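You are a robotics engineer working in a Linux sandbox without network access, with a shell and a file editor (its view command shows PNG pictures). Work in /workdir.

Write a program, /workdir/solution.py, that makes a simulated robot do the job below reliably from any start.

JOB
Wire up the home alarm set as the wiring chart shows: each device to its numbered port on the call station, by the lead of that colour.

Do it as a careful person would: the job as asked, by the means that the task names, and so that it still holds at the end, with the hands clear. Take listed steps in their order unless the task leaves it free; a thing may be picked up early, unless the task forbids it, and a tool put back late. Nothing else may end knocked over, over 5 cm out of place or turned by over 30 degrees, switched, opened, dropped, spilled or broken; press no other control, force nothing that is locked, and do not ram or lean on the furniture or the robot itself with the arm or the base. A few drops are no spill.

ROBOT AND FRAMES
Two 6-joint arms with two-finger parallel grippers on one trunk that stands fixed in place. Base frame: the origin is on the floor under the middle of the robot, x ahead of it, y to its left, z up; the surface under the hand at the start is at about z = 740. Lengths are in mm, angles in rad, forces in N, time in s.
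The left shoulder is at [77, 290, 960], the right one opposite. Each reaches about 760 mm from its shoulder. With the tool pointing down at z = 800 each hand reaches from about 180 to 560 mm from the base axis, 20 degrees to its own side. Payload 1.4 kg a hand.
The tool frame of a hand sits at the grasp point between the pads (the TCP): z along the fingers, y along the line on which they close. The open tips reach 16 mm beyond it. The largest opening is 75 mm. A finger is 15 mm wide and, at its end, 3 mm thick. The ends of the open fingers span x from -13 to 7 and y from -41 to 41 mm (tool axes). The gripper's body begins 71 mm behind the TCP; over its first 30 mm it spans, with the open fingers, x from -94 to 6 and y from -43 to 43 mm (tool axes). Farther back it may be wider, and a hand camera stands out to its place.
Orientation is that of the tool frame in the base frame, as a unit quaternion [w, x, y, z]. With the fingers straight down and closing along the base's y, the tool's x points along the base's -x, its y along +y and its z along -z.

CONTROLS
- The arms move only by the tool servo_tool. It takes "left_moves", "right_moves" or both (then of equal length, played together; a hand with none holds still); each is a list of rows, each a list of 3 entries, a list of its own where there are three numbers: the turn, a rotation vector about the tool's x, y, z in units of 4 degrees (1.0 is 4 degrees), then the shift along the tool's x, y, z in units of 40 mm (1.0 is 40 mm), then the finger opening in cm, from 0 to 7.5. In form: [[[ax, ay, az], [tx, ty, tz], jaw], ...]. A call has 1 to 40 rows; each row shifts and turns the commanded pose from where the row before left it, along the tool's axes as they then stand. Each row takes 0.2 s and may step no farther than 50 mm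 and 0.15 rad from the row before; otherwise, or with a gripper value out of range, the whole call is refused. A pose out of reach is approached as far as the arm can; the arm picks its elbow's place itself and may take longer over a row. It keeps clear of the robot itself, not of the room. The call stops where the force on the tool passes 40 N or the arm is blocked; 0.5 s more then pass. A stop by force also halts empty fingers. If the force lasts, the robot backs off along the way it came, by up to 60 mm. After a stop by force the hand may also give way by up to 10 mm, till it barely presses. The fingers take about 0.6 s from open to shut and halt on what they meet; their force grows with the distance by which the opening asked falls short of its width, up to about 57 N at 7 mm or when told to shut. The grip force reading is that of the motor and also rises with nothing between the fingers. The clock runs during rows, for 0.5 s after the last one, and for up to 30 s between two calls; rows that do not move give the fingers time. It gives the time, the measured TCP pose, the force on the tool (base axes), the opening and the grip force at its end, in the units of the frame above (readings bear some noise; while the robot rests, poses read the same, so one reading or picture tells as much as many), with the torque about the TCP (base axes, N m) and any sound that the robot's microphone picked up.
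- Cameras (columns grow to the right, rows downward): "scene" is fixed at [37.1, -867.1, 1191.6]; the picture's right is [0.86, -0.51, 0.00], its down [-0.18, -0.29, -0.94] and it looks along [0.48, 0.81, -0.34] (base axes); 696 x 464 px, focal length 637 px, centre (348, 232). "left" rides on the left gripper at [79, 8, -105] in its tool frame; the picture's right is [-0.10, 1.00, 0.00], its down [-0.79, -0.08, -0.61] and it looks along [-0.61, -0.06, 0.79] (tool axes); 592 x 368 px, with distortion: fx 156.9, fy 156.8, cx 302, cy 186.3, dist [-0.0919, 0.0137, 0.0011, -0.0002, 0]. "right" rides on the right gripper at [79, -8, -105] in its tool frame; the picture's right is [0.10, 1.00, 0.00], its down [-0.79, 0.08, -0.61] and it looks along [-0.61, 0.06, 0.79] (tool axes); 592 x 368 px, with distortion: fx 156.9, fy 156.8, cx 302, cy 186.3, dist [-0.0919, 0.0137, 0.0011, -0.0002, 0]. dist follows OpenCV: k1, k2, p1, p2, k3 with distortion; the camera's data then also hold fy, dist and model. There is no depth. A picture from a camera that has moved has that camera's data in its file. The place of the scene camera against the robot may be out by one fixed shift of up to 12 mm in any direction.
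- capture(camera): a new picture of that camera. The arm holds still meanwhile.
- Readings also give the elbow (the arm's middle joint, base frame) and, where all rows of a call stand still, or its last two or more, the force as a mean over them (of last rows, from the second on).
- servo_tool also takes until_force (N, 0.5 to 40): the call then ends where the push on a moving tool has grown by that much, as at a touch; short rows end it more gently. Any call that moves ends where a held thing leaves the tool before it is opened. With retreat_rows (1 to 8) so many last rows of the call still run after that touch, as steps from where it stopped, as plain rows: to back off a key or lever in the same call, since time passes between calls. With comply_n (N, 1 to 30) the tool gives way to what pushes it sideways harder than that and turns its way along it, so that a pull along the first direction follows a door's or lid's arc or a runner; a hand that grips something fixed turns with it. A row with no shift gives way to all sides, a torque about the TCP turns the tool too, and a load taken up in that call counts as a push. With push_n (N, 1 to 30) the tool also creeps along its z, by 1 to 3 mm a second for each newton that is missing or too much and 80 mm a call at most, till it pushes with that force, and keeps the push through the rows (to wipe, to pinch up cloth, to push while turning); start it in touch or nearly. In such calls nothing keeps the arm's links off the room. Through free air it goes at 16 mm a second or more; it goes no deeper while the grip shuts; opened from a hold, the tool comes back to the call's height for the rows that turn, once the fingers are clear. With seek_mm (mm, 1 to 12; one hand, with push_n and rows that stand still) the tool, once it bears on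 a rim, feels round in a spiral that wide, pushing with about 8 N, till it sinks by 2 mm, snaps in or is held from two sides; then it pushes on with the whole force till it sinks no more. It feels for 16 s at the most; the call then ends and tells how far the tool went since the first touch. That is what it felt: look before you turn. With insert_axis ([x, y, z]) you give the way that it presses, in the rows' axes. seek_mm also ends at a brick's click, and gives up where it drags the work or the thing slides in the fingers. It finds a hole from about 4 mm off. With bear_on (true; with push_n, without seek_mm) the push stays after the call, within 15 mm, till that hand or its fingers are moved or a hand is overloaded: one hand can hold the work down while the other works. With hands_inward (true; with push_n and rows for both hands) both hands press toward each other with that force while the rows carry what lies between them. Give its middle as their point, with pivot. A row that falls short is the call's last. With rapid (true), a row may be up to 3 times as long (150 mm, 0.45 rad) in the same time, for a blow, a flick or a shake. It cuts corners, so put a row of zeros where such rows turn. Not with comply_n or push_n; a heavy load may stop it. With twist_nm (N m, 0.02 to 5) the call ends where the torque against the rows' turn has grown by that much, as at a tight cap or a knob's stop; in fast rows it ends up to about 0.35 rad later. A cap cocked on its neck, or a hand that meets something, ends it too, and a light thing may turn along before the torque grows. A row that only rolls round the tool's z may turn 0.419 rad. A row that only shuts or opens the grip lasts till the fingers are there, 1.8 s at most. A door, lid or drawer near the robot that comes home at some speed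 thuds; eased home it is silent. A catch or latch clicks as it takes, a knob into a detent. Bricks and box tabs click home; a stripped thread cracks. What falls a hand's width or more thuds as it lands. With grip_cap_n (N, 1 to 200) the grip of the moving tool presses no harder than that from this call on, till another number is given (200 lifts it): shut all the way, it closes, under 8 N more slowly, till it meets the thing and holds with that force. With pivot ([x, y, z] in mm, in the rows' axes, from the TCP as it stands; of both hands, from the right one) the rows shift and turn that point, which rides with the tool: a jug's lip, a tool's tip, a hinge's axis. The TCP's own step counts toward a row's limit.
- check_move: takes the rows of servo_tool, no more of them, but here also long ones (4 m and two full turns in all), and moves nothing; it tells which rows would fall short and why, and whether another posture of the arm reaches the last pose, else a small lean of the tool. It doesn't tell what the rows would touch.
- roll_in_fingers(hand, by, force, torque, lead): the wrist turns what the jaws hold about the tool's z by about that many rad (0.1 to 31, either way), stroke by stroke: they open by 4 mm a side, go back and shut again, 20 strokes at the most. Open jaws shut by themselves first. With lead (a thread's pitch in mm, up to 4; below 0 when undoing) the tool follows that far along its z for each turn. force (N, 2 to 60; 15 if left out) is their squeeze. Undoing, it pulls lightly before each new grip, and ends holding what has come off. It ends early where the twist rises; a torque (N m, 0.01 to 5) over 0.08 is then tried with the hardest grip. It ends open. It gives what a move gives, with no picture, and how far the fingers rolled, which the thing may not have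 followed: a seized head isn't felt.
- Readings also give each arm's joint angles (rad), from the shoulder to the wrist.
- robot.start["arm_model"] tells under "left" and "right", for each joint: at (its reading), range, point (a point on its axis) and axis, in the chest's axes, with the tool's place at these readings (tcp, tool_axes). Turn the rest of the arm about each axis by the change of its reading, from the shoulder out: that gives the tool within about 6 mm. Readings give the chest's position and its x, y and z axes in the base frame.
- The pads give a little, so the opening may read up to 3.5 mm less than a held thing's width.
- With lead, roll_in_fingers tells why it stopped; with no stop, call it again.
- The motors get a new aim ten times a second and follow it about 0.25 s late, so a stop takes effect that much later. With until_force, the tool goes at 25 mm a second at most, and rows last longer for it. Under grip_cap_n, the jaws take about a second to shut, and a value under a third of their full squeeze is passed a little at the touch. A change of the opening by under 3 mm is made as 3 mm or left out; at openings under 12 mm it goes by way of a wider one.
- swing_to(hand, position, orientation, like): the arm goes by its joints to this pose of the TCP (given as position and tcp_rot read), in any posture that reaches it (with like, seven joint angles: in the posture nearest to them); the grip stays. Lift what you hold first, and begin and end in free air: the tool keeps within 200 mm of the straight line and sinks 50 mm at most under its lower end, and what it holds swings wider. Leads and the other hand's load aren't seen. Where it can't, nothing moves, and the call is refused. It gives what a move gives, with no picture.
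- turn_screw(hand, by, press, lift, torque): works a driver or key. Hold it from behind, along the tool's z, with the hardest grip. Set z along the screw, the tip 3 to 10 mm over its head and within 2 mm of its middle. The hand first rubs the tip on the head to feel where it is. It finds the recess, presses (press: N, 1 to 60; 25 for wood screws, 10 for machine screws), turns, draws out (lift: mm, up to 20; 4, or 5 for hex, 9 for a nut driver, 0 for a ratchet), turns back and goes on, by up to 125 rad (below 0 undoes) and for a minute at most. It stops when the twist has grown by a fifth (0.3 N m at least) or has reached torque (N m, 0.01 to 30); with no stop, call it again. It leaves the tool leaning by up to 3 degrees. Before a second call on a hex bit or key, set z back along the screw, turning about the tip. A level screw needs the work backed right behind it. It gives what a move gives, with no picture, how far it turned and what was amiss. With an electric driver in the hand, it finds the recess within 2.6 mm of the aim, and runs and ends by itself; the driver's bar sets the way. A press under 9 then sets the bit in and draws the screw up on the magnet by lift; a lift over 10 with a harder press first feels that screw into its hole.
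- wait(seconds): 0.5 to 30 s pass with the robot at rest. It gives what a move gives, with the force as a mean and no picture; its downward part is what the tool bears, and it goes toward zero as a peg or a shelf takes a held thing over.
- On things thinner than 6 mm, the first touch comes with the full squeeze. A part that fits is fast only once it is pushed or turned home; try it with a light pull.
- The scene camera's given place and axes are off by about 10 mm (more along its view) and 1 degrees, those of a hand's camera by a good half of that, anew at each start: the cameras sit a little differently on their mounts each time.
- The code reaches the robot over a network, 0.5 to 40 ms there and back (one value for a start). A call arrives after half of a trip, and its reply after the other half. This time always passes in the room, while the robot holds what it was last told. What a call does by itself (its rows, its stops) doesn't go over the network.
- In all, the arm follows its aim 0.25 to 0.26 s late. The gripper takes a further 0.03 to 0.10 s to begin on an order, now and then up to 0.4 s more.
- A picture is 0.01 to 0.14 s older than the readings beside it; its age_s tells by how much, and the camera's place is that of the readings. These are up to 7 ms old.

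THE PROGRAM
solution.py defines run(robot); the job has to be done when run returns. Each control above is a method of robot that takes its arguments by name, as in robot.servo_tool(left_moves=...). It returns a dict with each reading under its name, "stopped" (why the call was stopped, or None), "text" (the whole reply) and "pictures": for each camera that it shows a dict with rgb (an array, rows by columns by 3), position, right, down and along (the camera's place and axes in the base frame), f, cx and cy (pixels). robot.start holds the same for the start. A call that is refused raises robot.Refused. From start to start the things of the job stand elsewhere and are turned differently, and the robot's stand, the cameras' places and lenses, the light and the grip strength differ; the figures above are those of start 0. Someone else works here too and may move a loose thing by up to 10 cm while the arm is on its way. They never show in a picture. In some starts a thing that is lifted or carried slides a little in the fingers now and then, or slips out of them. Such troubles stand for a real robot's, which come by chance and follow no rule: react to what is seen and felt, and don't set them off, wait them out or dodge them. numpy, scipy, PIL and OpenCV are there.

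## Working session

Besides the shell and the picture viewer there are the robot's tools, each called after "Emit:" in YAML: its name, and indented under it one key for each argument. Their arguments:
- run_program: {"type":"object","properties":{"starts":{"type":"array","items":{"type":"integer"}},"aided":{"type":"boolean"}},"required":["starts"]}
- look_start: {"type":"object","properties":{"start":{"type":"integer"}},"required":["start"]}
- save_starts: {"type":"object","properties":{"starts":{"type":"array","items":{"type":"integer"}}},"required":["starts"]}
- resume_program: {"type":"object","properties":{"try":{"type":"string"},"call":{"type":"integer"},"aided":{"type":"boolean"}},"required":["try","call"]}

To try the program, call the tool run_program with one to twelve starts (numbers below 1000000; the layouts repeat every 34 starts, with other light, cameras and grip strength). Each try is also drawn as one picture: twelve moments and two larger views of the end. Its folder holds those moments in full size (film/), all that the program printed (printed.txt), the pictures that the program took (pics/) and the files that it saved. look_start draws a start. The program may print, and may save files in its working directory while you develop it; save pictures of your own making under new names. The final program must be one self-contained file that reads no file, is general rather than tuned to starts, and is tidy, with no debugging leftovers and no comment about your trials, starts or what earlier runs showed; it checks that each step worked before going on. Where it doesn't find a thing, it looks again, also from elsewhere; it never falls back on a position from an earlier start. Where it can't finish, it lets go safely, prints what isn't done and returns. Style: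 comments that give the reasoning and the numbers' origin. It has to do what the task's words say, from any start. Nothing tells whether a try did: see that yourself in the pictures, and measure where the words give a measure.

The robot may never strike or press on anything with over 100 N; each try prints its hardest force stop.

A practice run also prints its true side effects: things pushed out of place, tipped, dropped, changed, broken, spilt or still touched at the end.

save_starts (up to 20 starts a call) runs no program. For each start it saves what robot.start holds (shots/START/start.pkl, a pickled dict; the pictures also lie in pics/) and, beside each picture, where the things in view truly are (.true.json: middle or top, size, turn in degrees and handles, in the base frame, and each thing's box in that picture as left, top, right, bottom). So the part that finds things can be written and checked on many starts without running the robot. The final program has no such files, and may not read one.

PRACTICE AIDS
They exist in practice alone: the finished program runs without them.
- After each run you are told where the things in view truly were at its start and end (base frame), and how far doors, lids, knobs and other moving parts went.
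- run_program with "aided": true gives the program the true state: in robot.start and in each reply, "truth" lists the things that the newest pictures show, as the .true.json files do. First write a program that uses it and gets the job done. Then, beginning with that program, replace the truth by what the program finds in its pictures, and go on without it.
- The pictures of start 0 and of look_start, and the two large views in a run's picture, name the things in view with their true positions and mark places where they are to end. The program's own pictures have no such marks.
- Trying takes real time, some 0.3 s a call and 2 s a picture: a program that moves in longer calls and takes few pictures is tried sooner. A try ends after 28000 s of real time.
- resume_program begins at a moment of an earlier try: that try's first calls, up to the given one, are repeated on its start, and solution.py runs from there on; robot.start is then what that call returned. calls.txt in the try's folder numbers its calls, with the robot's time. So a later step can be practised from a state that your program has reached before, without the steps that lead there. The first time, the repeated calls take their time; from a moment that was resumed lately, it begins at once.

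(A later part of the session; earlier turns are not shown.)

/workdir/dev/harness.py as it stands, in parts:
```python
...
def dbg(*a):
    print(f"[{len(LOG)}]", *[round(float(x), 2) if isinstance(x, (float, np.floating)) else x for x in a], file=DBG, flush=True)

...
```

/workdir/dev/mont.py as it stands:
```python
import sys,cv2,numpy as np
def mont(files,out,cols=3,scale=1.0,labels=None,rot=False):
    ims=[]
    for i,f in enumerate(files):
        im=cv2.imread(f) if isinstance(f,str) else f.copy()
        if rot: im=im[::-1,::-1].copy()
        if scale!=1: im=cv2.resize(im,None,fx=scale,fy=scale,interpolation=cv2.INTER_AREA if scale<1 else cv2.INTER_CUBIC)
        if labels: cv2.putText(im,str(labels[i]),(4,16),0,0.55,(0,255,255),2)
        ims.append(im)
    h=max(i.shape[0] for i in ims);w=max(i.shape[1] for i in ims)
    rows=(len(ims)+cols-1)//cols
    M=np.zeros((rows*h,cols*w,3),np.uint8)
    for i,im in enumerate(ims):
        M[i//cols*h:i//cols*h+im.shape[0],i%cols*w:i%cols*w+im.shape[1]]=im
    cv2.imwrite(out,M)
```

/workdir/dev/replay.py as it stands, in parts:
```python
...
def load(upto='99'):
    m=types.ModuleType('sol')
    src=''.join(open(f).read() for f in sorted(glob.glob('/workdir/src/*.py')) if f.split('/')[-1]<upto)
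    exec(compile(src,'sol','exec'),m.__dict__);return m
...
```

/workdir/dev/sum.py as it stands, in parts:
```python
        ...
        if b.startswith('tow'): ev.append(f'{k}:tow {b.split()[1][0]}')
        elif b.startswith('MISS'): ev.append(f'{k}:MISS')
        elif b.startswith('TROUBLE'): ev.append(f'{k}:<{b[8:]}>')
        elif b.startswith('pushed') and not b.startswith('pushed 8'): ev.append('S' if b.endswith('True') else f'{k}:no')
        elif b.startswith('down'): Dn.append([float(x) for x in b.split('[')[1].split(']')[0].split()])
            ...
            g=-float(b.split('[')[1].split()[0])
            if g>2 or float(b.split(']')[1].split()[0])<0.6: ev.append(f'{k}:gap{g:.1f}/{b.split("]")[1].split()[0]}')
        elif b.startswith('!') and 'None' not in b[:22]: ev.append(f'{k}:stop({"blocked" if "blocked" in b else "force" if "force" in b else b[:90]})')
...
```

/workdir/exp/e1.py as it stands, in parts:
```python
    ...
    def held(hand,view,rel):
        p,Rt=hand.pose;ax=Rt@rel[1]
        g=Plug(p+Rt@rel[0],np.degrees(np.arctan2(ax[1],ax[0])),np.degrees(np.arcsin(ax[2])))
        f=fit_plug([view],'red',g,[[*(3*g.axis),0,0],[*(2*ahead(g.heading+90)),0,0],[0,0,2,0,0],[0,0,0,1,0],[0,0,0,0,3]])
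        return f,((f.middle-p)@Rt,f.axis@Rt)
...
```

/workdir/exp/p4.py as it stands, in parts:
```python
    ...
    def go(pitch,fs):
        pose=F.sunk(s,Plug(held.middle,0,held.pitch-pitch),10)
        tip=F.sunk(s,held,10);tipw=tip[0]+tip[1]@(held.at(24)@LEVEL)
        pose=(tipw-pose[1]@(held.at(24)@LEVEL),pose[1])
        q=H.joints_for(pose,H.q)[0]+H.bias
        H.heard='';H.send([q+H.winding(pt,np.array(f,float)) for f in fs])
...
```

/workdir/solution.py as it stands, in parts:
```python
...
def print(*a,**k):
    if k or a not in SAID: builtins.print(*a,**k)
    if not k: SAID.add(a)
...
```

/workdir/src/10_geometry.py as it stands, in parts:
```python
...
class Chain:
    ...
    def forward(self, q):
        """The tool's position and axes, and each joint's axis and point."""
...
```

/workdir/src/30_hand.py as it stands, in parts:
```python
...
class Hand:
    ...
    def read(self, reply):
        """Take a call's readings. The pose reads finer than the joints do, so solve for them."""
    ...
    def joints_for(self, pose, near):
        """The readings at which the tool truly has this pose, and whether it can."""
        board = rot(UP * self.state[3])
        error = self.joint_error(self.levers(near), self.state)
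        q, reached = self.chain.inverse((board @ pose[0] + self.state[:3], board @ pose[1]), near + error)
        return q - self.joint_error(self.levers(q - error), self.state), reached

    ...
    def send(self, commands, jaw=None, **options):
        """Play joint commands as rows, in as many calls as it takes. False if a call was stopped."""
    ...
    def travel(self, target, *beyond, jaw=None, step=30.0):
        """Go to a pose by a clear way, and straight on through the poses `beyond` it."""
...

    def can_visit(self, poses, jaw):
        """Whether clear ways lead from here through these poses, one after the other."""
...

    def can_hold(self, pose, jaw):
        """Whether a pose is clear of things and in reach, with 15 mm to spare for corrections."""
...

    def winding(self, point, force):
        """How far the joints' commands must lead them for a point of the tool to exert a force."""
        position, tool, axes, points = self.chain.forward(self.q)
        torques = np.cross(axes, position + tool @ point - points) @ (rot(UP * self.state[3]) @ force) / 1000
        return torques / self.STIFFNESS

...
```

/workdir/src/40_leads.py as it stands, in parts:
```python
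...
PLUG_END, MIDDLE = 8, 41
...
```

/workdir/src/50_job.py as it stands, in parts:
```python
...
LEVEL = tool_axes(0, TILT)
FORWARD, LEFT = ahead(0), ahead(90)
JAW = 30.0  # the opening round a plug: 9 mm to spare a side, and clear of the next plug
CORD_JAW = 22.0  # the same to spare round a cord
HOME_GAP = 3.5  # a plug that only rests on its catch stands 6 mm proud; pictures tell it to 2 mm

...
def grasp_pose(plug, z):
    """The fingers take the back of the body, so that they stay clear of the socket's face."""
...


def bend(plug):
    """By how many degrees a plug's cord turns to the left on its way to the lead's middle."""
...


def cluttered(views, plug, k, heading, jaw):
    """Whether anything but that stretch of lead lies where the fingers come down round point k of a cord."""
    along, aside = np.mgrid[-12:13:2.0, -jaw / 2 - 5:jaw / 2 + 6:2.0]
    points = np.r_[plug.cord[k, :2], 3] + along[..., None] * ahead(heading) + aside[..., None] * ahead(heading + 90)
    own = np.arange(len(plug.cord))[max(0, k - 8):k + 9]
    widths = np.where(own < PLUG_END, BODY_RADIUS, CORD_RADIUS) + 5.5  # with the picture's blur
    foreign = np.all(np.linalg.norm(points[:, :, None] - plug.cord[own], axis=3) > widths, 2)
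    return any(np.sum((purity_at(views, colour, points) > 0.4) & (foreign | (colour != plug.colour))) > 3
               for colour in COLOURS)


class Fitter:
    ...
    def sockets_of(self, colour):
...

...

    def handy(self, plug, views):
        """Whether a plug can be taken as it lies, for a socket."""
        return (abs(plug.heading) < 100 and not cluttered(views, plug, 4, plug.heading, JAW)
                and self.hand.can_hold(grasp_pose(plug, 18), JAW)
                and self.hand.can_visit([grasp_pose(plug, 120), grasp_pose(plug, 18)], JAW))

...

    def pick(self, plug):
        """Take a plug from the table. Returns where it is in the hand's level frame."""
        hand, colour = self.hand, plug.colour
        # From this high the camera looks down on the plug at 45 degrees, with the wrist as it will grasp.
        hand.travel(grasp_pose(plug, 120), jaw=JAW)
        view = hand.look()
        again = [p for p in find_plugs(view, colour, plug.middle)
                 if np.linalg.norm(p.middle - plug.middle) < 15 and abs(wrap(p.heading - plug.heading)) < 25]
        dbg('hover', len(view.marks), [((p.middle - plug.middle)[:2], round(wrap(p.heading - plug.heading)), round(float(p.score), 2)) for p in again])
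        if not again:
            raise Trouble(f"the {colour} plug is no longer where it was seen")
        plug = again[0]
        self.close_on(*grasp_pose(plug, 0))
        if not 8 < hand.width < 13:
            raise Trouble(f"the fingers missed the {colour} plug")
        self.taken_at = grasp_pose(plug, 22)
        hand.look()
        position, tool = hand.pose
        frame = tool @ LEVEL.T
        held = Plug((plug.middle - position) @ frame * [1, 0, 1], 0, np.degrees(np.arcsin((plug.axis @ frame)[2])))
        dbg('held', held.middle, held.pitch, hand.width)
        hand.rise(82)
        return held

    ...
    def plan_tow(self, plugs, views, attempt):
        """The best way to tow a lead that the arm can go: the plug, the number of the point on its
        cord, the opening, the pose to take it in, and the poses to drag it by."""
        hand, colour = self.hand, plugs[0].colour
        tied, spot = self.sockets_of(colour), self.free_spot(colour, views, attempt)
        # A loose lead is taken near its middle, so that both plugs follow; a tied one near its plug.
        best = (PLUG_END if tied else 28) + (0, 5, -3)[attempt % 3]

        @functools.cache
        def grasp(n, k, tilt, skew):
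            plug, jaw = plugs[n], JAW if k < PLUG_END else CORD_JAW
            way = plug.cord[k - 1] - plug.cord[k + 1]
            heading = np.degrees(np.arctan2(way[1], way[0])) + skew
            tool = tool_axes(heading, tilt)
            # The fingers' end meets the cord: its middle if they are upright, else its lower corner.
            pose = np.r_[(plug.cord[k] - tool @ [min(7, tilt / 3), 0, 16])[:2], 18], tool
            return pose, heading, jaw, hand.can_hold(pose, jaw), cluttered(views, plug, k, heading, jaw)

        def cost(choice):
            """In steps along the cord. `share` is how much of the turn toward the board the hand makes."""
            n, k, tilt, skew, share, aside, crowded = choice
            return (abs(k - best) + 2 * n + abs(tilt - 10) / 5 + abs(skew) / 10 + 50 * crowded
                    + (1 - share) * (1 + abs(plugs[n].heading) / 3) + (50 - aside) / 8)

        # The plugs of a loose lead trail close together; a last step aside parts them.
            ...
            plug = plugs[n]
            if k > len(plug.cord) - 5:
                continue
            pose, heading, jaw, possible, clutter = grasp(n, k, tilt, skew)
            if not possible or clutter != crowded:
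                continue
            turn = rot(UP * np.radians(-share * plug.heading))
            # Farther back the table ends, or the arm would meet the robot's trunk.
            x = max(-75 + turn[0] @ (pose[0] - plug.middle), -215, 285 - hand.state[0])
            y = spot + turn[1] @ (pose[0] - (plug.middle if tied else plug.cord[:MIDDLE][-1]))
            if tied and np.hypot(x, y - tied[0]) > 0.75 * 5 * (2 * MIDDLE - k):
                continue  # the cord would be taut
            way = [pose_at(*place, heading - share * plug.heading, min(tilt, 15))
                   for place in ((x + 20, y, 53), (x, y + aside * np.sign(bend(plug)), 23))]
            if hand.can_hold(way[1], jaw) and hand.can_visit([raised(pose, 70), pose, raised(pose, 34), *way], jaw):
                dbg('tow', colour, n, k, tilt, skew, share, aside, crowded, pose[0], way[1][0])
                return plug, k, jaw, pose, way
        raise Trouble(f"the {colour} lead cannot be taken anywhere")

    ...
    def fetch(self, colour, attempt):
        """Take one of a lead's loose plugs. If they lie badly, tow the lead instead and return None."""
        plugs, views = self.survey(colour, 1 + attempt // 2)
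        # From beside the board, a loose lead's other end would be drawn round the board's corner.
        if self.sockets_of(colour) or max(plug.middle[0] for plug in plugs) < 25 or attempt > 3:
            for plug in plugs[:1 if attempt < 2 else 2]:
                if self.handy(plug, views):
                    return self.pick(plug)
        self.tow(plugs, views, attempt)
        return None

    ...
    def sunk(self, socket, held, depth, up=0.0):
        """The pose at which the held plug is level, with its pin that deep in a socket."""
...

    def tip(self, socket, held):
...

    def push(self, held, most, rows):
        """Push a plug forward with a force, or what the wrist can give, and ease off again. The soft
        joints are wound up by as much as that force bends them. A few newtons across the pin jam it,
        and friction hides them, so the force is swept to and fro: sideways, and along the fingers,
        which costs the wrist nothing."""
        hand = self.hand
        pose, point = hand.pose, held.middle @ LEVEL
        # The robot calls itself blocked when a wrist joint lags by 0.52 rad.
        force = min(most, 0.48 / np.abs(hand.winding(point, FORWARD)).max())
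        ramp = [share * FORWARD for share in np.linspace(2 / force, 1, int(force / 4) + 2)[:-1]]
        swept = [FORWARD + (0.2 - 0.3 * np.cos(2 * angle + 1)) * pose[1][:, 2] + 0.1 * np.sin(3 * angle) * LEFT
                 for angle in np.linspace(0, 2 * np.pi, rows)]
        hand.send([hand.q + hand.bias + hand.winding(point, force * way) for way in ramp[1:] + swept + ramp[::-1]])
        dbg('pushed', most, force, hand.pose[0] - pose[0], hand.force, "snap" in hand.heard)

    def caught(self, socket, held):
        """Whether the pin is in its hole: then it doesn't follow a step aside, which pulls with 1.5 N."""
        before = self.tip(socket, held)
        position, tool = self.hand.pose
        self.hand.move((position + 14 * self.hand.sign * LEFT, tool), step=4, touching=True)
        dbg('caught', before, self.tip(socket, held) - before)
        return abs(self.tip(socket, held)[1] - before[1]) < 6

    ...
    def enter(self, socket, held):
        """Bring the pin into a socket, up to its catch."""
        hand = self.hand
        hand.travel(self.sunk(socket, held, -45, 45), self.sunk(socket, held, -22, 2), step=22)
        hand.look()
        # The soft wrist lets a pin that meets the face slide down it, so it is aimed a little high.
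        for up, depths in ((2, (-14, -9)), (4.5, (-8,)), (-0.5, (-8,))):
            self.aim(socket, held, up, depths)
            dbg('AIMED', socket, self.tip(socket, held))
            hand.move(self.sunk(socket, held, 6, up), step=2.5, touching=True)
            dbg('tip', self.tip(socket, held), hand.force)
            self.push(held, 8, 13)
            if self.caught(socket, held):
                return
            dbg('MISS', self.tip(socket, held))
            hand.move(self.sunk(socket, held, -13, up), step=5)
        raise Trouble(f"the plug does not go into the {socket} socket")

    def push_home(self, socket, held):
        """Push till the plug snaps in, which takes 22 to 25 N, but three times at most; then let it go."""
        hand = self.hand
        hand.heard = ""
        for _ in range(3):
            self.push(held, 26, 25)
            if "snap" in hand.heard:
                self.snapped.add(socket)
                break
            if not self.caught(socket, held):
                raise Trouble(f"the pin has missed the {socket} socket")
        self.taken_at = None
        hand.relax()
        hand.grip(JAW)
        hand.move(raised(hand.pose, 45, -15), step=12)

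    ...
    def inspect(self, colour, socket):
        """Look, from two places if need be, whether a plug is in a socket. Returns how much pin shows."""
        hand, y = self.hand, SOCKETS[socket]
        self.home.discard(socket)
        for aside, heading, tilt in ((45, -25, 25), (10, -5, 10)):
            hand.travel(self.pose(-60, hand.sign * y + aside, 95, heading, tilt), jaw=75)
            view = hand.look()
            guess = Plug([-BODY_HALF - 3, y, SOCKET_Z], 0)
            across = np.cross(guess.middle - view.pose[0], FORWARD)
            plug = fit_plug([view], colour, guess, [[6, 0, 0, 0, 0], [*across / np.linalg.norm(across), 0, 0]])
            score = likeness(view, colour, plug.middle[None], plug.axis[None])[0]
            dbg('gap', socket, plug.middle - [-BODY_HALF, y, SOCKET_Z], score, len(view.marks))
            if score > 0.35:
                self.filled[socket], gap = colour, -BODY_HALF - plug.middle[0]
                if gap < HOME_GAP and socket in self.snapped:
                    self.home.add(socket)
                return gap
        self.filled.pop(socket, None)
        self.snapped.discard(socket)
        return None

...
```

```bash
cd /workdir && grep -n "def loaded" -A12 runs/022_start8/solution.py; sed -n 997,1016p runs/022_start8/solution.py; python - <<'E'
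import pickle,numpy as np,glob
for d in ['runs/023_start23','runs/023_start44','runs/022_start8','runs/023_start30']:
    D=pickle.load(open(d+'/log.pkl','rb'))
    last={}
    for k,e in enumerate(D['log']):
        for t in e.get('r',{}).get('truth',[]):
            if 'plug' in t['name'] and t['centre'][2]>765 and t['centre'][0]>455: last[(t['name'],round(t['centre'][1]/10))]=t
    print(d)
    for t in last.values(): print('  ',t['name'],t['centre'],t.get('yaw'),t.get('tilt'))
print(t)
E
```

```text
508:    def loaded(self, pose, point, force):
509-        """The command at which the hand keeps a pose while a point of it (tool frame) exerts a force."""
510-        q = self.joints_for(pose, self.q)[0]
511-        position, tool, axes, points = self.chain.forward(q)
512-        torques = np.cross(axes, position + tool @ point - points) @ (rot(UP * self.state[3]) @ force) / 1000
513-        return np.clip(q + self.bias + torques / self.STIFFNESS, self.chain.low, self.chain.high)
514-
515-    def grip(self, jaw):
516-        self.send([self.command] * 4, jaw)
517-
518-    def relax(self):
519-        """Set the command to where the tool is, so that it presses on nothing."""
520-        q = self.q
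                return

    def enter(self, socket, held):
        """Bring the pin into a socket, up to its catch."""
        hand = self.hand
        hand.travel(self.sunk(socket, held, -45, 45), self.sunk(socket, held, -22, 2), step=22)
        hand.look()
        # The soft wrist lets a pin that meets the face slide down it, so it is aimed a little high.
        for up, depths in ((2, (-14, -9)), (4.5, (-8,)), (-0.5, (-8,))):
            self.aim(socket, held, up, depths)
            dbg('AIMED', socket, self.tip(socket, held))
            hand.move(self.sunk(socket, held, 6, up), step=2.5, touching=True)
            dbg('tip', self.tip(socket, held), hand.force)
            self.push(socket, held, 9, 13)
            if self.caught(socket, held):
                return
            dbg('MISS', self.tip(socket, held))
            hand.move(self.sunk(socket, held, -13, up), step=5)
        raise Trouble(f"the plug does not go into the {socket} socket")

runs/023_start23
   red plug [482.0, 114.0, 777.0] 91.0 99
   red plug [513.0, 116.0, 774.0] 90.0 90
   red plug [499.0, 128.0, 773.0] 91.0 99
   green plug [513.0, 288.0, 774.0] -90.0 90
   green plug [457.0, 405.0, 811.0] -58.0 90
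   green plug [474.0, 76.0, 770.0] -89.0 90
   green plug [513.0, 72.0, 774.0] -90.0 91
   yellow plug [513.0, -88.0, 774.0] -90.0 90
   yellow plug [513.0, -16.0, 774.0] -90.0 89
   yellow plug [475.0, -35.0, 817.0] -89.0 88
   blue plug [506.0, -174.0, 773.0] -92.0 92
   blue plug [513.0, -175.0, 774.0] -90.0 90
   blue plug [499.0, 22.0, 773.0] -87.0 91
   blue plug [503.0, 28.0, 774.0] -89.0 91
   blue plug [499.0, 6.0, 771.0] -88.0 91
   blue plug [477.0, 5.0, 817.0] -88.0 91
runs/023_start44
   red plug [463.0, 200.0, 774.0] -90.0 91
   red plug [463.0, 116.0, 774.0] -90.0 91
   green plug [462.0, 288.0, 774.0] -89.0 90
   green plug [463.0, 72.0, 774.0] -91.0 91
   green plug [456.0, 75.0, 776.0] -93.0 86
   yellow plug [463.0, -88.0, 774.0] -90.0 90
   yellow plug [463.0, -16.0, 774.0] -90.0 91
   blue plug [463.0, -175.0, 774.0] -91.0 90
   blue plug [459.0, -244.0, 775.0] 155.0 91
   blue plug [463.0, 28.0, 774.0] 91.0 91
runs/022_start8
   red plug [463.0, 200.0, 774.0] -90.0 90
   red plug [463.0, 116.0, 774.0] -91.0 90
   green plug [461.0, 288.0, 774.0] -90.0 90
   green plug [463.0, 73.0, 774.0] -92.0 90
   yellow plug [463.0, -88.0, 774.0] -90.0 90
   yellow plug [463.0, -16.0, 774.0] -90.0 90
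   blue plug [463.0, -175.0, 774.0] -90.0 90
   blue plug [463.0, 28.0, 774.0] -90.0 90
runs/023_start30
   red plug [463.0, 150.0, 774.0] -90.0 90
   red plug [463.0, 66.0, 774.0] -90.0 89
   red plug [456.0, 65.0, 773.0] -89.0 92
   green plug [463.0, 238.0, 774.0] -89.0 90
   green plug [463.0, 22.0, 774.0] -90.0 89
   yellow plug [463.0, -138.0, 774.0] -90.0 90
   yellow plug [463.0, -66.0, 774.0] -90.0 89
   blue plug [458.0, -226.0, 775.0] -87.0 87
   blue plug [463.0, -225.0, 774.0] -91.0 90
   blue plug [463.0, -22.0, 774.0] -90.0 90
{'name': 'blue plug', 'centre': [463.0, -22.0, 774.0], 'size': [12.0, 12.0, 52.0], 'yaw': -90.0, 'tilt': 90, 'foot_top_z': [767.0, 781.0]}
```

```bash
cd /workdir && grep -h "pushed 26" runs/023_start8/dbg.txt | awk '{print $4}' | tr '\n' ' '; echo; grep -h "pushed 26" runs/023_start23/dbg.txt | awk '{print $4}' | tr '\n' ' '; echo; python dev/m.py 4 h 23:23 11 24 38 53 70 87 106 122 && echo ok; grep -E "survey|tow|cord|TROUBLE" runs/023_start23/dbg.txt | head -32 | cut -c1-220
```

```text
22.86 23.11 23.02 26 26 26 26 26 26 26 25.01 25.31 25.27 26 26 26 26 21.76 22.1 22.2 25.09 25.43 25.5 25.05 25.36 25.38 25.09 26 26 26 26 26 26 26 26 26 26 26 26 25.18 25.48 25.56 26 26 26 26 26 
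26 26 26 26 23.6 23.99 23.98 26 26 26 26 26 25.07 25.29 25.31 26 26 26 26 26 26 23.12 23.4 23.37 26 26 26 
ok
[13] survey red 2 [(array([ 21., 301.]), -13, 0.92, 47), (array([ 33., 355.]), -11, 0.86, 47)]
[13] tow red 0 29 10 0 1 50 0 [-103.9  328.3   18. ] [-202.5  261.3   23. ]
[15] cord 0.71 [ 1. -4.  0.]
[19] cord width 2.6
[26] survey red 1 [(array([-68., 347.]), 18, 0.78, 45), (array([-93., 325.]), 34, 0.77, 47)]
[26] tow red 1 31 10 0 1 50 0 [-180.5  271.4   18. ] [-205.1  319.    23. ]
[28] cord 0.95 [-0.2  0.7  0. ]
[32] cord width 2.3
[41] survey red 2 [(array([-90., 364.]), 31, 0.88, 39), (array([-108.,  338.]), 11, 0.68, 34)]
[41] tow red 0 25 10 0 1 50 0 [-180.9  303.5   18. ] [-184.1  238.6   23. ]
[43] cord 0.91 [-0.5  0.7  0. ]
[47] cord width 2.6
[56] survey red 2 [(array([-100.,  303.]), 47, 0.79, 35), (array([-90., 284.]), -1, 0.76, 36)]
[56] tow red 0 25 10 0 1 50 0 [-188.1  239.9   18. ] [-181.   250.8   23. ]
[58] cord 0.91 [ 0.2 -0.7  0. ]
[62] cord width 1.7
[73] survey red 3 [(array([-80., 266.]), 23, 0.76, 47), (array([-81., 244.]), -42, 0.64, 47)]
[73] tow red 0 23 10 0 1 50 0 [-177.3  248.8   18. ] [-170.9  256.    23. ]
[75] cord 0.94 [-0.1 -0.6  0. ]
[79] cord width 2.0
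[90] survey red 3 [(array([-75., 256.]), 10, 0.74, 47), (array([ 106., -367.]), 88, 0.61, 18), (array([-79., 235.]), -53, 0.61, 47)]
[90] tow red 1 25 10 0 1 50 0 [-182.1  262.9   18. ] [-178.7  181.6   23. ]
[92] cord 0.99 [0.5 0.7 0. ]
[96] cord width 2.0
[109] survey red 4 [(array([-81., 163.]), -46, 0.91, 47), (array([-76., 186.]), 15, 0.8, 47)]
[109] tow red 0 27 10 0 1 50 0 [-172.1  239.6   18. ] [-154.1  366.5   23. ]
[111] cord 0.96 [1.1 0.9 0. ]
[115] cord width 2.0
[122] survey red 1 [(array([-86., 234.]), -44, 0.79, 47), (array([-116.,  252.]), -76, 0.75, 47)]
[166] TROUBLE the plug does not go into the port 1 socket
[180] survey red 2 [(array([-136.,  254.]), -13, 0.94, 24)]
[226] survey green 2 [(array([168., 400.]), -4, 0.66, 47), (array([165., 348.]), -4, 0.65, 47)]
```

View /workdir/view/m.png

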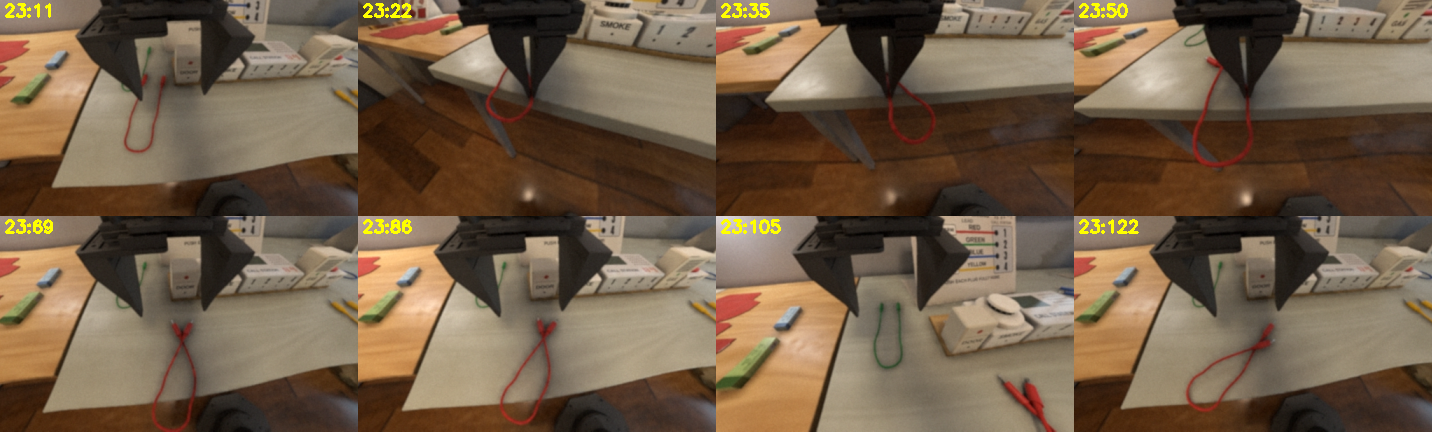

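```bash
cd /workdir && cat dev/lay.py | head -40; cat dev/laydraw.py | head -40; cat dev/t_tow3.py
```

```text
import sys;sys.path.insert(0,'dev')
from geo import *
s=pickle.load(open('shots/0/start.pkl','rb'))
K={h:Kin(s,h) for h in('left','right')}
def reach(h,p,R):
    k=K[h];q=k.ik(p,R,[0.2,.5,1.7,.3,1.57,0]);P,Q=k.fk(q)
    return np.linalg.norm(P-p)<1 and (q>k.rng[:,0]).all() and (q<k.rng[:,1]).all(),q
for i in range(34):
    T={}
    for j in (i,i+34):
      if j<40:
        for c in ['scene','left','right']:
            for t in json.load(open(f'shots/{j}/pics/000_{c}.true.json'))['things']: T[(t['name'],tuple(t['centre']))]=t
    o=[]
    for (n,c),t in sorted(T.items()):
        if n in('medicine cup','wiring chart','chestnut bar','mist baffle'):o.append(f"{n[:3]}{c[0]:.0f},{c[1]:.0f},{t['yaw']:.0f}")
        if n in('green plug','blue plug'):
            h='left' if c[1]>0 else 'right'
            ok=[th for th in range(0,50,5) if reach(h,np.array(c)+[0,0,8],ori(t['yaw']+90,th))[0]]
            o.append(f"{n[0]}:{min(ok) if ok else None}")
    print(i,*o)
for x in (400,480,560):
  for y in (300,200,100,0,-50,-100,-200):
    print(x,y,reach('left',np.array([x,y,775.]),ori(0,30)))
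print(K['left'].pt,K['left'].p0)
import sys,glob,json,os;sys.path.insert(0,'dev')
from replay import *
from mont import mont
ims=[];labs=[];ALL={}
for i in range(34):
    T={}
    for j in (i,i+34):
        for c in ['scene','left','right']:
            f=f'shots/{j}/pics/000_{c}.true.json'
            if os.path.exists(f):
                for t in json.load(open(f))['things']: T[(t['name'],tuple(t['centre']))]=t
    for n in (12,13):
        f='runs/%03d_start%d/log.pkl'%(n,i)
        if os.path.exists(f):
            for e in pickle.load(open(f,'rb'))['log']:
                for t in (e.get('r') or {}).get('truth') or []: T[(t['name'],tuple(t['centre']))]=t
    B=None
    for (n,c),t in T.items():
        if n=='medicine cup':B=np.array(c[:2])+[105,540]
        if n=='chestnut bar' and B is None:B=np.array(c[:2])-[20,680]
    if B is None: print(i,'no board');B=np.array([475,0])
    ALL[i]=(B,T)
    k=0.24;im=np.full((150,310,3),235,np.uint8)
    def px(p): return (int(145-k*(p[1]-B[1])),int(85-k*(p[0]-B[0])))
    cv2.rectangle(im,px(B+[0,270]),px(B+[115,-270]),(60,110,150),-1);cv2.line(im,px(B+[-225,700]),px(B+[-225,-700]),(0,0,0))
    for (n,c),t in T.items():
        col={'red':(0,0,255),'gre':(0,160,0),'blu':(255,0,0),'yel':(0,190,220)}.get(n[:3])
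        if n.endswith('plug'):
            a=np.radians(t['yaw']+90);d=np.array([np.cos(a),np.sin(a)]);c=np.array(c[:2]);cv2.line(im,px(c+26*d),px(c-26*d),col,3)
        elif n.endswith('lead'): cv2.polylines(im,[np.array([px(p) for p in t['corners']])],True,col,1)
        elif n=='wiring chart':
            a=np.radians(t['yaw']);d=np.array([np.cos(a),np.sin(a)]);c=np.array(c[:2])-[95,0];cv2.line(im,px(c+210*d),px(c-210*d),(90,90,90),2)
        elif n in('medicine cup','mist baffle','air filter'): cv2.circle(im,px(c),6,(120,120,120),1)
    cv2.putText(im,f'{i} {B[0]:.0f},{B[1]:.0f}',(100,145),0,0.45,(0,0,0),1);ims.append(im[:,:300]);im[:,0]=0
mont(ims,'view/m.png',5);pickle.dump(ALL,open('dev/ALL.pkl','wb'))
import sys;sys.path.insert(0,'dev')
from replay import *
S=load();np.set_printoptions(precision=0);S.dbg=lambda *a:print('   ',*a)
Fake.Refused=KeyError
ORDER=[('smoke','red'),('port 1','red'),('door','green'),('port 2','green'),('gas','yellow'),('port 4','yellow'),('help','blue'),('port 3','blue')]
cache={}
for a in sys.argv[1:]:
    n,s,call,nv,nf=map(int,a.split(':'));side='left' if nf<4 else 'right';colour=ORDER[nf][1];filled=dict(ORDER[:nf])
    if (n,s,side) not in cache:
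        D=loadrun(n,s);L=[]
        last=max(int(b.split(':')[2]) for b in sys.argv[1:] if b.startswith('%d:%d:'%(n,s)) and (int(b.split(':')[4])<4)==(nf<4))
        for H,v in looks(S,D,side):
            L.append((v,H.state.copy(),H.q.copy()))
            if v.e['num']>=last:break
        cache[n,s,side]=D,L
    D,L=cache[n,s,side];L=[l for l in L if l[0].e['num']<=call][-nv:]
    F=S.Fitter(Fake(D['start']),side,filled);H=F.hand;H.state,H.q=L[-1][1:]
    H.blocks=np.vstack([S.BLOCKS,*([-90,0,S.SOCKETS[x]-8,S.SOCKETS[x]+8,41] for x in filled)])
    H.travel=lambda *a,**k:None;it=iter([l[0] for l in L]*6);H.look=lambda:next(it)
    print(a);plugs,views=F.survey(colour,nv);t=time.time()
    print('    handy',[F.handy(p,views) for p in plugs])
    for att in (0,1):
        try:F.plan_tow(plugs,views,att)
        except S.Trouble as e:print('   ',e)
    print('    %.1f s'%(time.time()-t))
    if len(sys.argv)==2:
        plug=plugs[0]
        for k in range(1,len(plug.cord)-4,2):
            way=plug.cord[k-1]-plug.cord[k+1];h=np.degrees(np.arctan2(way[1],way[0]));o=[]
            for tilt in (0,25):
                for skew in (0,-25,25,180):
                    tool=S.tool_axes(h+skew,tilt);pose=np.r_[(plug.cord[k]-tool@[min(7,tilt/3),0,16])[:2],18],tool
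                    o.append('%2.0f%s%s%s'%(S.clearance(pose,22,H.blocks),'R' if H.joints_for(pose,H.q)[1] else '-','C' if S.cluttered(views,plug,k,h+skew,22) else ' ','c' if S.cluttered(views[-1:],plug,k,h+skew,22) else ' '))
            print(k,plug.cord[k][:2],round(h),*o)
```

```bash
cd /workdir && python dev/laydraw.py
```

```text
(no output)
```

View /workdir/view/m.png

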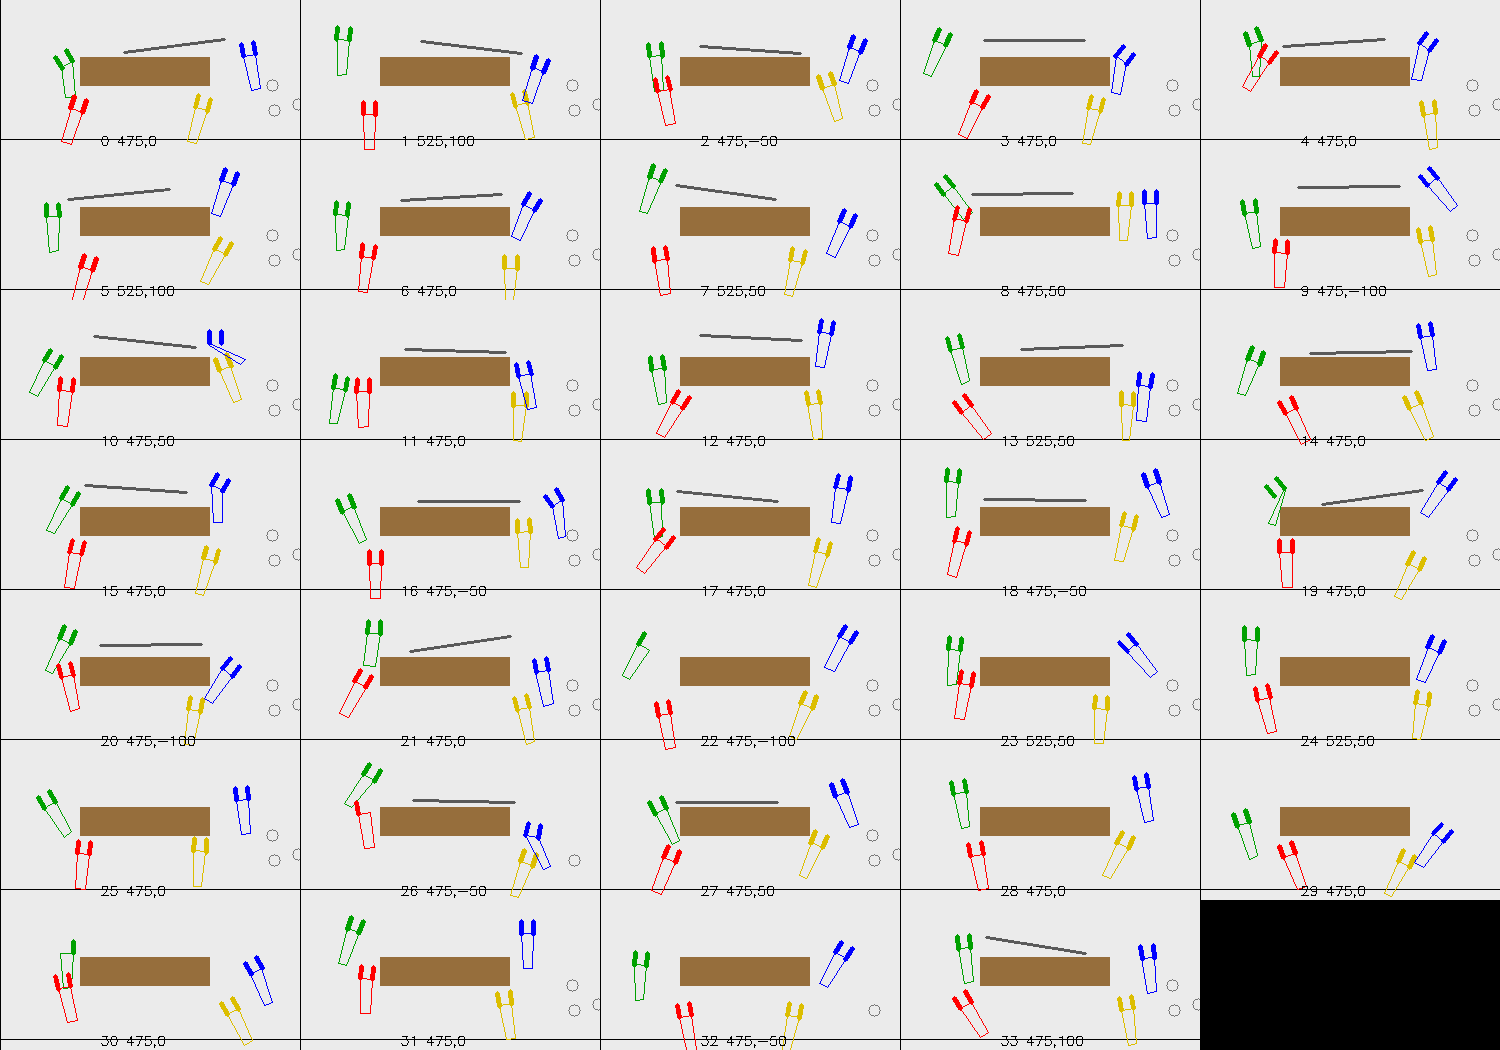

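```bash
cd /workdir && cat > dev/t_tows.py <<'E'
import sys,glob,re
for n in map(int,sys.argv[1:]):
  for d in sorted(glob.glob('/workdir/runs/%03d_*'%n),key=lambda d:int(d.split('start')[1])):
    L=[re.sub(r'array|[\[\]\(\)]|\.(?=[,\]])','',l) for l in open(d+'/dbg.txt') if re.search(r'\] (survey|tow|TROUBLE|held)',l)]
    def P(l):
        v=[float(x) for x in l.replace(',',' ').split()[4:]];return ' '.join('(%d,%d,h%d)'%tuple(v[i:i+3]) for i in range(0,len(v),5))
    for i,l in enumerate(L):
        w=l.split()
        if w[1]=='tow' and i+2<len(L) and L[i+1].split()[1]=='survey':
            print(d.split('start')[1]+':'+w[0],w[2][0],P(L[i-1]),'n%s k%s t%s s%s sh%s a%s'%tuple(w[3:9]),'to %.0f,%.0f'%tuple(map(float,w[13:15])),'=>',P(L[i+1]),L[i+2].split()[1])
E
python dev/t_tows.py 22 23 | grep -v "^23:[2-9][0-9] \|^23:109"
```

```text
4:13 r (110,302,h-32) n0 k25 t10 s0 sh1 a4.6 to 23,-50 => (-55,316,h30) (-37,339,h12) tow
4:27 r (-55,316,h30) (-37,339,h12) n0 k27 t10 s0 sh1 a-179.6 to 23,-50 => (-42,288,h10) (-20,335,h-1) held
4:109 g (189,406,h19) (205,358,h13) n1 k25 t10 s0 sh1 a68.7 to 23,50 => (-65,351,h-5) (-51,337,h13) tow
4:143 g (-49,337,h11) (-64,352,h-4) n0 k23 t10 s0 sh1 a-157.9 to 23,-50 => (-74,338,h35) (-65,263,h31) held
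4:300 b (160,-363,h-37) (193,-321,h-35) n1 k27 t10 s0 sh1 a34.6 to 23,-50 => (-61,-334,h8) (-41,-313,h-5) tow
4:314 b (-61,-334,h8) (-41,-313,h-5) n0 k29 t10 s0 sh1 a-182.4 to 23,50 => (-56,-333,h6) (-48,-316,h-19) tow
4:330 b (-56,-333,h6) (-48,-316,h-19) n0 k21 t10 s0 sh1 a-149.4 to 23,50 => (-68,-315,h-38) (-71,-198,h-18) held
8:19 r (88,318,h-13) n0 k25 t10 s0 sh1 a-33.7 to 23,-50 => (-80,318,h19) (-63,359,h8) held
8:109 g (157,369,h18) (134,417,h22) n1 k25 t10 s0 sh1 a13.6 to 23,50 => (-72,391,h-12) (-54,344,h-4) held
8:220 y (145,-359,h-2) (147,-307,h-2) n1 k25 t10 s0 sh1 a20.3 to 23,-50 => (-38,-325,h8) (-51,-375,h11) held
8:294 b (151,-411,h1) (154,-463,h3) n0 k25 t10 s0 sh1 a26.7 to 23,50 => (-53,-385,h-27) (-53,-316,h-27) held
19:98 g (182,306,h36) n0 k33 t42 s0 sh0 a37.3 to 23,-50 => (-49,350,h52) (-14,308,h51) held
20:13 r (63,303,h12) (53,353,h11) n1 k25 t10 s0 sh1 a-69. to 23,50 => (-57,361,h-16) (-48,312,h-10) held
20:90 g (196,299,h-22) (216,348,h-22) n0 k33 t10 s0 sh1 a51.4 to 23,-50 => (-30,303,h17) (-29,373,h15) held
20:280 b (85,-336,h-39) (54,-377,h-39) n1 k25 t10 s0 sh1 a-49.7 to 23,-50 => (-47,-376,h15) (-36,-325,h9) held
8:13 r (87,319,h-14) n0 k27 t10 s0 sh1 a50 to -194,272 => (-90,305,h23) (-79,358,h14) held
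8:175 g (168,428,h24) (195,382,h22) n1 k27 t10 s0 sh1 a50 to -193,414 => (-75,382,h-13) (-54,342,h-4) held
8:361 y (145,-359,h-2) (147,-308,h-2) n1 k27 t10 s0 sh1 a50 to -181,-408 => (-62,-382,h22) (-53,-328,h12) held
8:460 b (151,-411,h2) (153,-463,h4) n0 k27 t10 s0 sh1 a50 to -182,-254 => (-70,-378,h-30) (-73,-308,h-32) held
8:571 b (-66,-368,h-70) n0 k13 t10 s0 sh1 a0 to -124,-368 => (-57,-363,h-46) tow
8:586 b (-57,-363,h-46) n0 k7 t10 s0 sh1 a0 to -94,-285 => (-69,-289,h-12) held
19:112 g (180,305,h39) n0 k33 t25 s-25 sh1 a50 to -165,434 => (-66,317,h13) (-84,339,h-4) held
19:208 g (-7,306,h87) n0 k7 t0 s0 sh1 a0 to -95,338 => (-30,374,h67) tow
19:221 g (-30,374,h67) n0 k13 t10 s0 sh1 a0 to -123,386 => (-20,403,h28) held
19:391 b (204,-443,h-34) (235,-402,h-36) n1 k29 t10 s0 sh1 a50 to -198,-407 => (-66,-365,h17) (-49,-344,h3) tow
19:429 b (-65,-365,h17) (-51,-344,h2) n0 k25 t10 s0 sh1 a50 to -184,-222 => (-87,-343,h-28) (-79,-274,h-27) held
23:13 r (21,301,h-13) (33,355,h-11) n0 k29 t10 s0 sh1 a50 to -202,261 => (-68,347,h18) (-93,325,h34) tow
23:226 g (168,400,h-4) (165,348,h-4) n0 k27 t10 s0 sh1 a50 to -194,256 => (-78,301,h28) (-72,353,h21) held
23:473 b (155,-327,h39) (188,-367,h38) n0 k27 t25 s0 sh1 a50 to -195,-253 => (-81,-352,h-22) (-85,-291,h-26) held
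26:11 r (115,314,h7) (107,363,h8) n1 k27 t10 s0 sh1 a50 to -186,403 => (-68,373,h-21) (-60,325,h-11) held
26:129 g (246,284,h-28) (272,329,h-29) n1 k29 t42 s0 sh1 a50 to -188,403 => (-28,358,h13) (-56,368,h1) tow
26:145 g (-28,358,h13) (-56,368,h1) n0 k33 t10 s0 sh1 a50 to -188,303 => (-43,344,h31) (-52,367,h10) tow
26:160 g (-43,344,h31) (-52,367,h10) n0 k25 t10 s0 sh1 a50 to -180,194 => (-84,333,h33) (-73,217,h8) held
26:354 b (20,-341,h-11) (7,-392,h-12) n0 k27 t10 s0 sh1 a50 to -172,-241 => (-76,-356,h-48) (-69,-279,h-51) held
30:13 r (5,365,h12) (15,314,h12) n0 k27 t10 s0 sh1 a50 to -189,261 => (-76,299,h24) (-62,349,h13) held
30:132 g (154,298,h0) (155,351,h0) n1 k27 t10 s0 sh1 a50 to -190,408 => (-70,383,h-16) (-61,321,h-13) held
30:365 b (64,-430,h27) (87,-476,h28) n0 k21 t10 s0 sh1 a50 to -163,-263 => (-88,-400,h-28) (-74,-291,h-8) held
44:13 r (-6,302,h-7) (0,354,h-6) n0 k27 t10 s0 sh1 a50 to -194,262 => (-79,299,h24) (-64,343,h12) held
44:140 g (95,361,h-30) (122,407,h-29) n0 k27 t10 s0 sh1 a50 to -194,260 => (-84,305,h26) (-82,369,h24) held
44:251 g (-77,362,h69) n0 k13 t10 s0 sh1 a0 to -124,381 => (-72,386,h52) held
44:356 y (81,-302,h21) (97,-350,h20) n0 k27 t10 s0 sh1 a50 to -165,-259 => (-47,-301,h-25) (-40,-344,h-13) held
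44:491 b (195,-318,h0) n0 k31 t25 s0 sh1 a50 to -153,-393 => (-51,-321,h-8) (-28,-297,h-21) (-120,-333,h-132) held
44:531 b (-13,-289,h-91) (-77,-240,h-142) n0 k1 t-10 s-25 sh1 a0 to -66,-324 => (-49,-351,h-93) tow
44:544 b (-49,-351,h-93) n0 k13 t10 s0 sh1 a0 to -122,-373 => (-66,-381,h-46) held
44:654 b (-76,-363,h3) n0 k13 t10 s0 sh1 a0 to -123,-359 => (-84,-372,h-10) tow
44:671 b (-84,-372,h-10) n0 k7 t10 s0 sh1 a0 to -94,-285 => (-78,-286,h10) held
```

```bash
cd /workdir && python - <<'E'
import re
p='src/50_job.py';s=open(p).read()
def rep(a,b):
    global s
    assert s.count(a)==1,(s.count(a),a)
    s=s.replace(a,b)
i=s.index("    def push(self, held, most, rows):");j=s.index("    def caught(self")
s=s[:i]+'''    def push(self, socket, held, most, rows):
        """Push a plug into a socket with a force, or what the wrist can give, and ease off again. The
        soft joints are wound up by as much as that force bends them. A few newtons across the pin jam
        it, and friction hides them, so the force is swept to and fro: sideways, and along the fingers,
        which costs the wrist nothing."""
        hand = self.hand
        pose, point = self.sunk(socket, held, 10), held.middle @ LEVEL
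        q = hand.joints_for(pose, hand.q)[0]
        # The robot calls itself blocked when a wrist joint lags by 0.52 rad.
        force = min(most, 0.49 / np.abs(hand.winding(q, point, FORWARD)).max())
        ramp = [share * FORWARD for share in np.linspace(0.05, 1, int(force / 4) + 2)[:-1]]
        swept = [FORWARD + (0.08 + 0.23 * np.sin(2 * angle)) * pose[1][:, 2] + 0.13 * np.sin(3 * angle) * LEFT
                 for angle in np.linspace(0, 2 * np.pi, rows)]
        hand.send([q + hand.bias + hand.winding(q, point, force * way) for way in ramp[1:] + swept + ramp[::-1]])
        dbg('pushed', most, force, self.tip(socket, held), hand.force, "snap" in hand.heard)

'''+s[j:]
rep("self.push(held, 8, 13)","self.push(socket, held, 9, 13)")
rep("self.push(held, 26, 25)","self.push(socket, held, 26, 25)")
rep('''but three times at most; then let it go."""
        hand = self.hand
        hand.heard = ""
        for _ in range(3):''','''but twice at most; then let it go."""
        hand = self.hand
        hand.heard = ""
        for _ in range(2):''')
# narrow grasp
rep('''CORD_JAW = 22.0  # the same to spare round a cord
''','''NARROW_JAW = 21.0  # as much to spare round a cord, and half of it round a plug in a tight place
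''')
rep("JAW if k < PLUG_END else CORD_JAW","JAW if k < PLUG_END else NARROW_JAW")
rep('''    def handy(self, plug, views):
        """Whether a plug can be taken as it lies, for a socket."""
        return (abs(plug.heading) < 100 and not cluttered(views, plug, 4, plug.heading, JAW)
                and self.hand.can_hold(grasp_pose(plug, 18), JAW)
                and self.hand.can_visit([grasp_pose(plug, 120), grasp_pose(plug, 18)], JAW))''',
'''    def handy(self, plug, views, jaw):
        """Whether a plug can be taken as it lies, for a socket."""
        return (abs(plug.heading) < 100 and not cluttered(views, plug, 5, plug.heading, jaw)
                and self.hand.can_hold(grasp_pose(plug, 18), jaw)
                and self.hand.can_visit([grasp_pose(plug, 120), grasp_pose(plug, 18)], jaw))''')
rep("def pick(self, plug):","def pick(self, plug, jaw):")
rep("hand.travel(grasp_pose(plug, 120), jaw=JAW)","hand.travel(grasp_pose(plug, 120), jaw=jaw)")
rep('''        if self.sockets_of(colour) or max(plug.middle[0] for plug in plugs) < 25 or attempt > 3:
            for plug in plugs[:1 if attempt < 2 else 2]:
                if self.handy(plug, views):
                    return self.pick(plug)
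''','''        if self.sockets_of(colour) or in_front(plugs) or attempt > 3:
            for plug, jaw in itertools.product(plugs, (JAW, NARROW_JAW)):
                if self.handy(plug, views, jaw):
                    dbg('handy', plugs.index(plug), jaw)
                    return self.pick(plug, jaw)
''')
rep('''def cluttered(views''','''def in_front(plugs):
    """Whether these plugs lie before the board rather than beside it."""
    return max(plug.middle[0] for plug in plugs) < 25


def cluttered(views''')
rep('''        # A loose lead is taken near its middle, so that both plugs follow; a tied one near its plug.
        best = (PLUG_END if tied else 28) + (0, 5, -3)[attempt % 3]
''','''        # A tied lead is taken at its plug. A loose one is taken 12 cm from its end, so that both plugs
        # follow, or at 8 cm if they only have to be parted. Each attempt varies this a little.
        parting = not tied and in_front(plugs)
        best = (PLUG_END - 1 if tied else 17 if parting else 25) + (0, 2, -2)[attempt % 3]
''')
rep('''            x = max(-75 + turn[0] @ (pose[0] - plug.middle), -215, 285 - hand.state[0])
            y = spot + turn[1] @ (pose[0] - (plug.middle if tied else plug.cord[:MIDDLE][-1]))
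''','''            x = max(-68 + turn[0] @ (pose[0] - plug.middle), -215, 285 - hand.state[0])
            y = spot + turn[1] @ (pose[0] - (plug.middle if tied else plug.cord[:MIDDLE][-1]))
            y = pose[0][1] if parting and aside else y
''')
rep('''            return (abs(k - best) + 2 * n + abs(tilt - 10) / 5 + abs(skew) / 10 + 50 * crowded
                    + (1 - share) * (1 + abs(plugs[n].heading) / 3) + (50 - aside) / 8)
''','''            toward_other = 0 if tied else max(0, share * plugs[n].heading * np.sign(bend(plugs[n])))
            return (abs(k - best) + n + abs(tilt - 10) / 5 + abs(skew) / 10 + 50 * crowded + toward_other / 8
                    + (1 - share) * (1 + abs(plugs[n].heading) / 3) + (50 - aside) / 4)
''')
rep('''        for aside, heading, tilt in ((45, -25, 25), (10, -5, 10)):
            hand.travel(self.pose(-60, hand.sign * y + aside, 95, heading, tilt), jaw=75)
''','''        poses = [self.pose(-60, hand.sign * y + aside, 95, heading, tilt)
                 for aside, heading, tilt in ((45, -25, 25), (10, -5, 10), (60, -35, 35), (25, -15, 35))]
        for pose in itertools.islice((pose for pose in poses if hand.can_visit([pose], 75)), 2):
            hand.travel(pose, jaw=75)
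''')
open(p,'w').write(s)
p='src/30_hand.py';s=open(p).read()
rep('''    def winding(self, point, force):
        """How far the joints' commands must lead them for a point of the tool to exert a force."""
        position, tool, axes, points = self.chain.forward(self.q)''','''    def winding(self, q, point, force):
        """How far the commands must lead the joints at q for a point of the tool to exert a force."""
        position, tool, axes, points = self.chain.forward(q)''')
open(p,'w').write(s)
E
sed -i "s/'pushed 8'/'pushed 9'/" dev/sum.py dev/t_home.py
python - <<'E'
s=open('/workdir/dev/sum.py').read()
s=s.replace("        elif b.startswith('MISS')","        elif b.startswith('handy') and b!='handy 0 30.0': ev.append(f'{k}:{b[:10]}')\n        elif b.startswith('MISS')")
s=s.replace("if g>2 or","if g>3 or")
open('/workdir/dev/sum.py','w').write(s)
s=open('/workdir/dev/t_tows.py').read()
s=s.replace("'to %.0f,%.0f'%tuple(map(float,w[13:15]))","'to %.0f,%.0f'%tuple(map(float,w[-3:-1]))")
open('/workdir/dev/t_tows.py','w').write(s)
E
python build.py dev
```

```text
1227 lines
```

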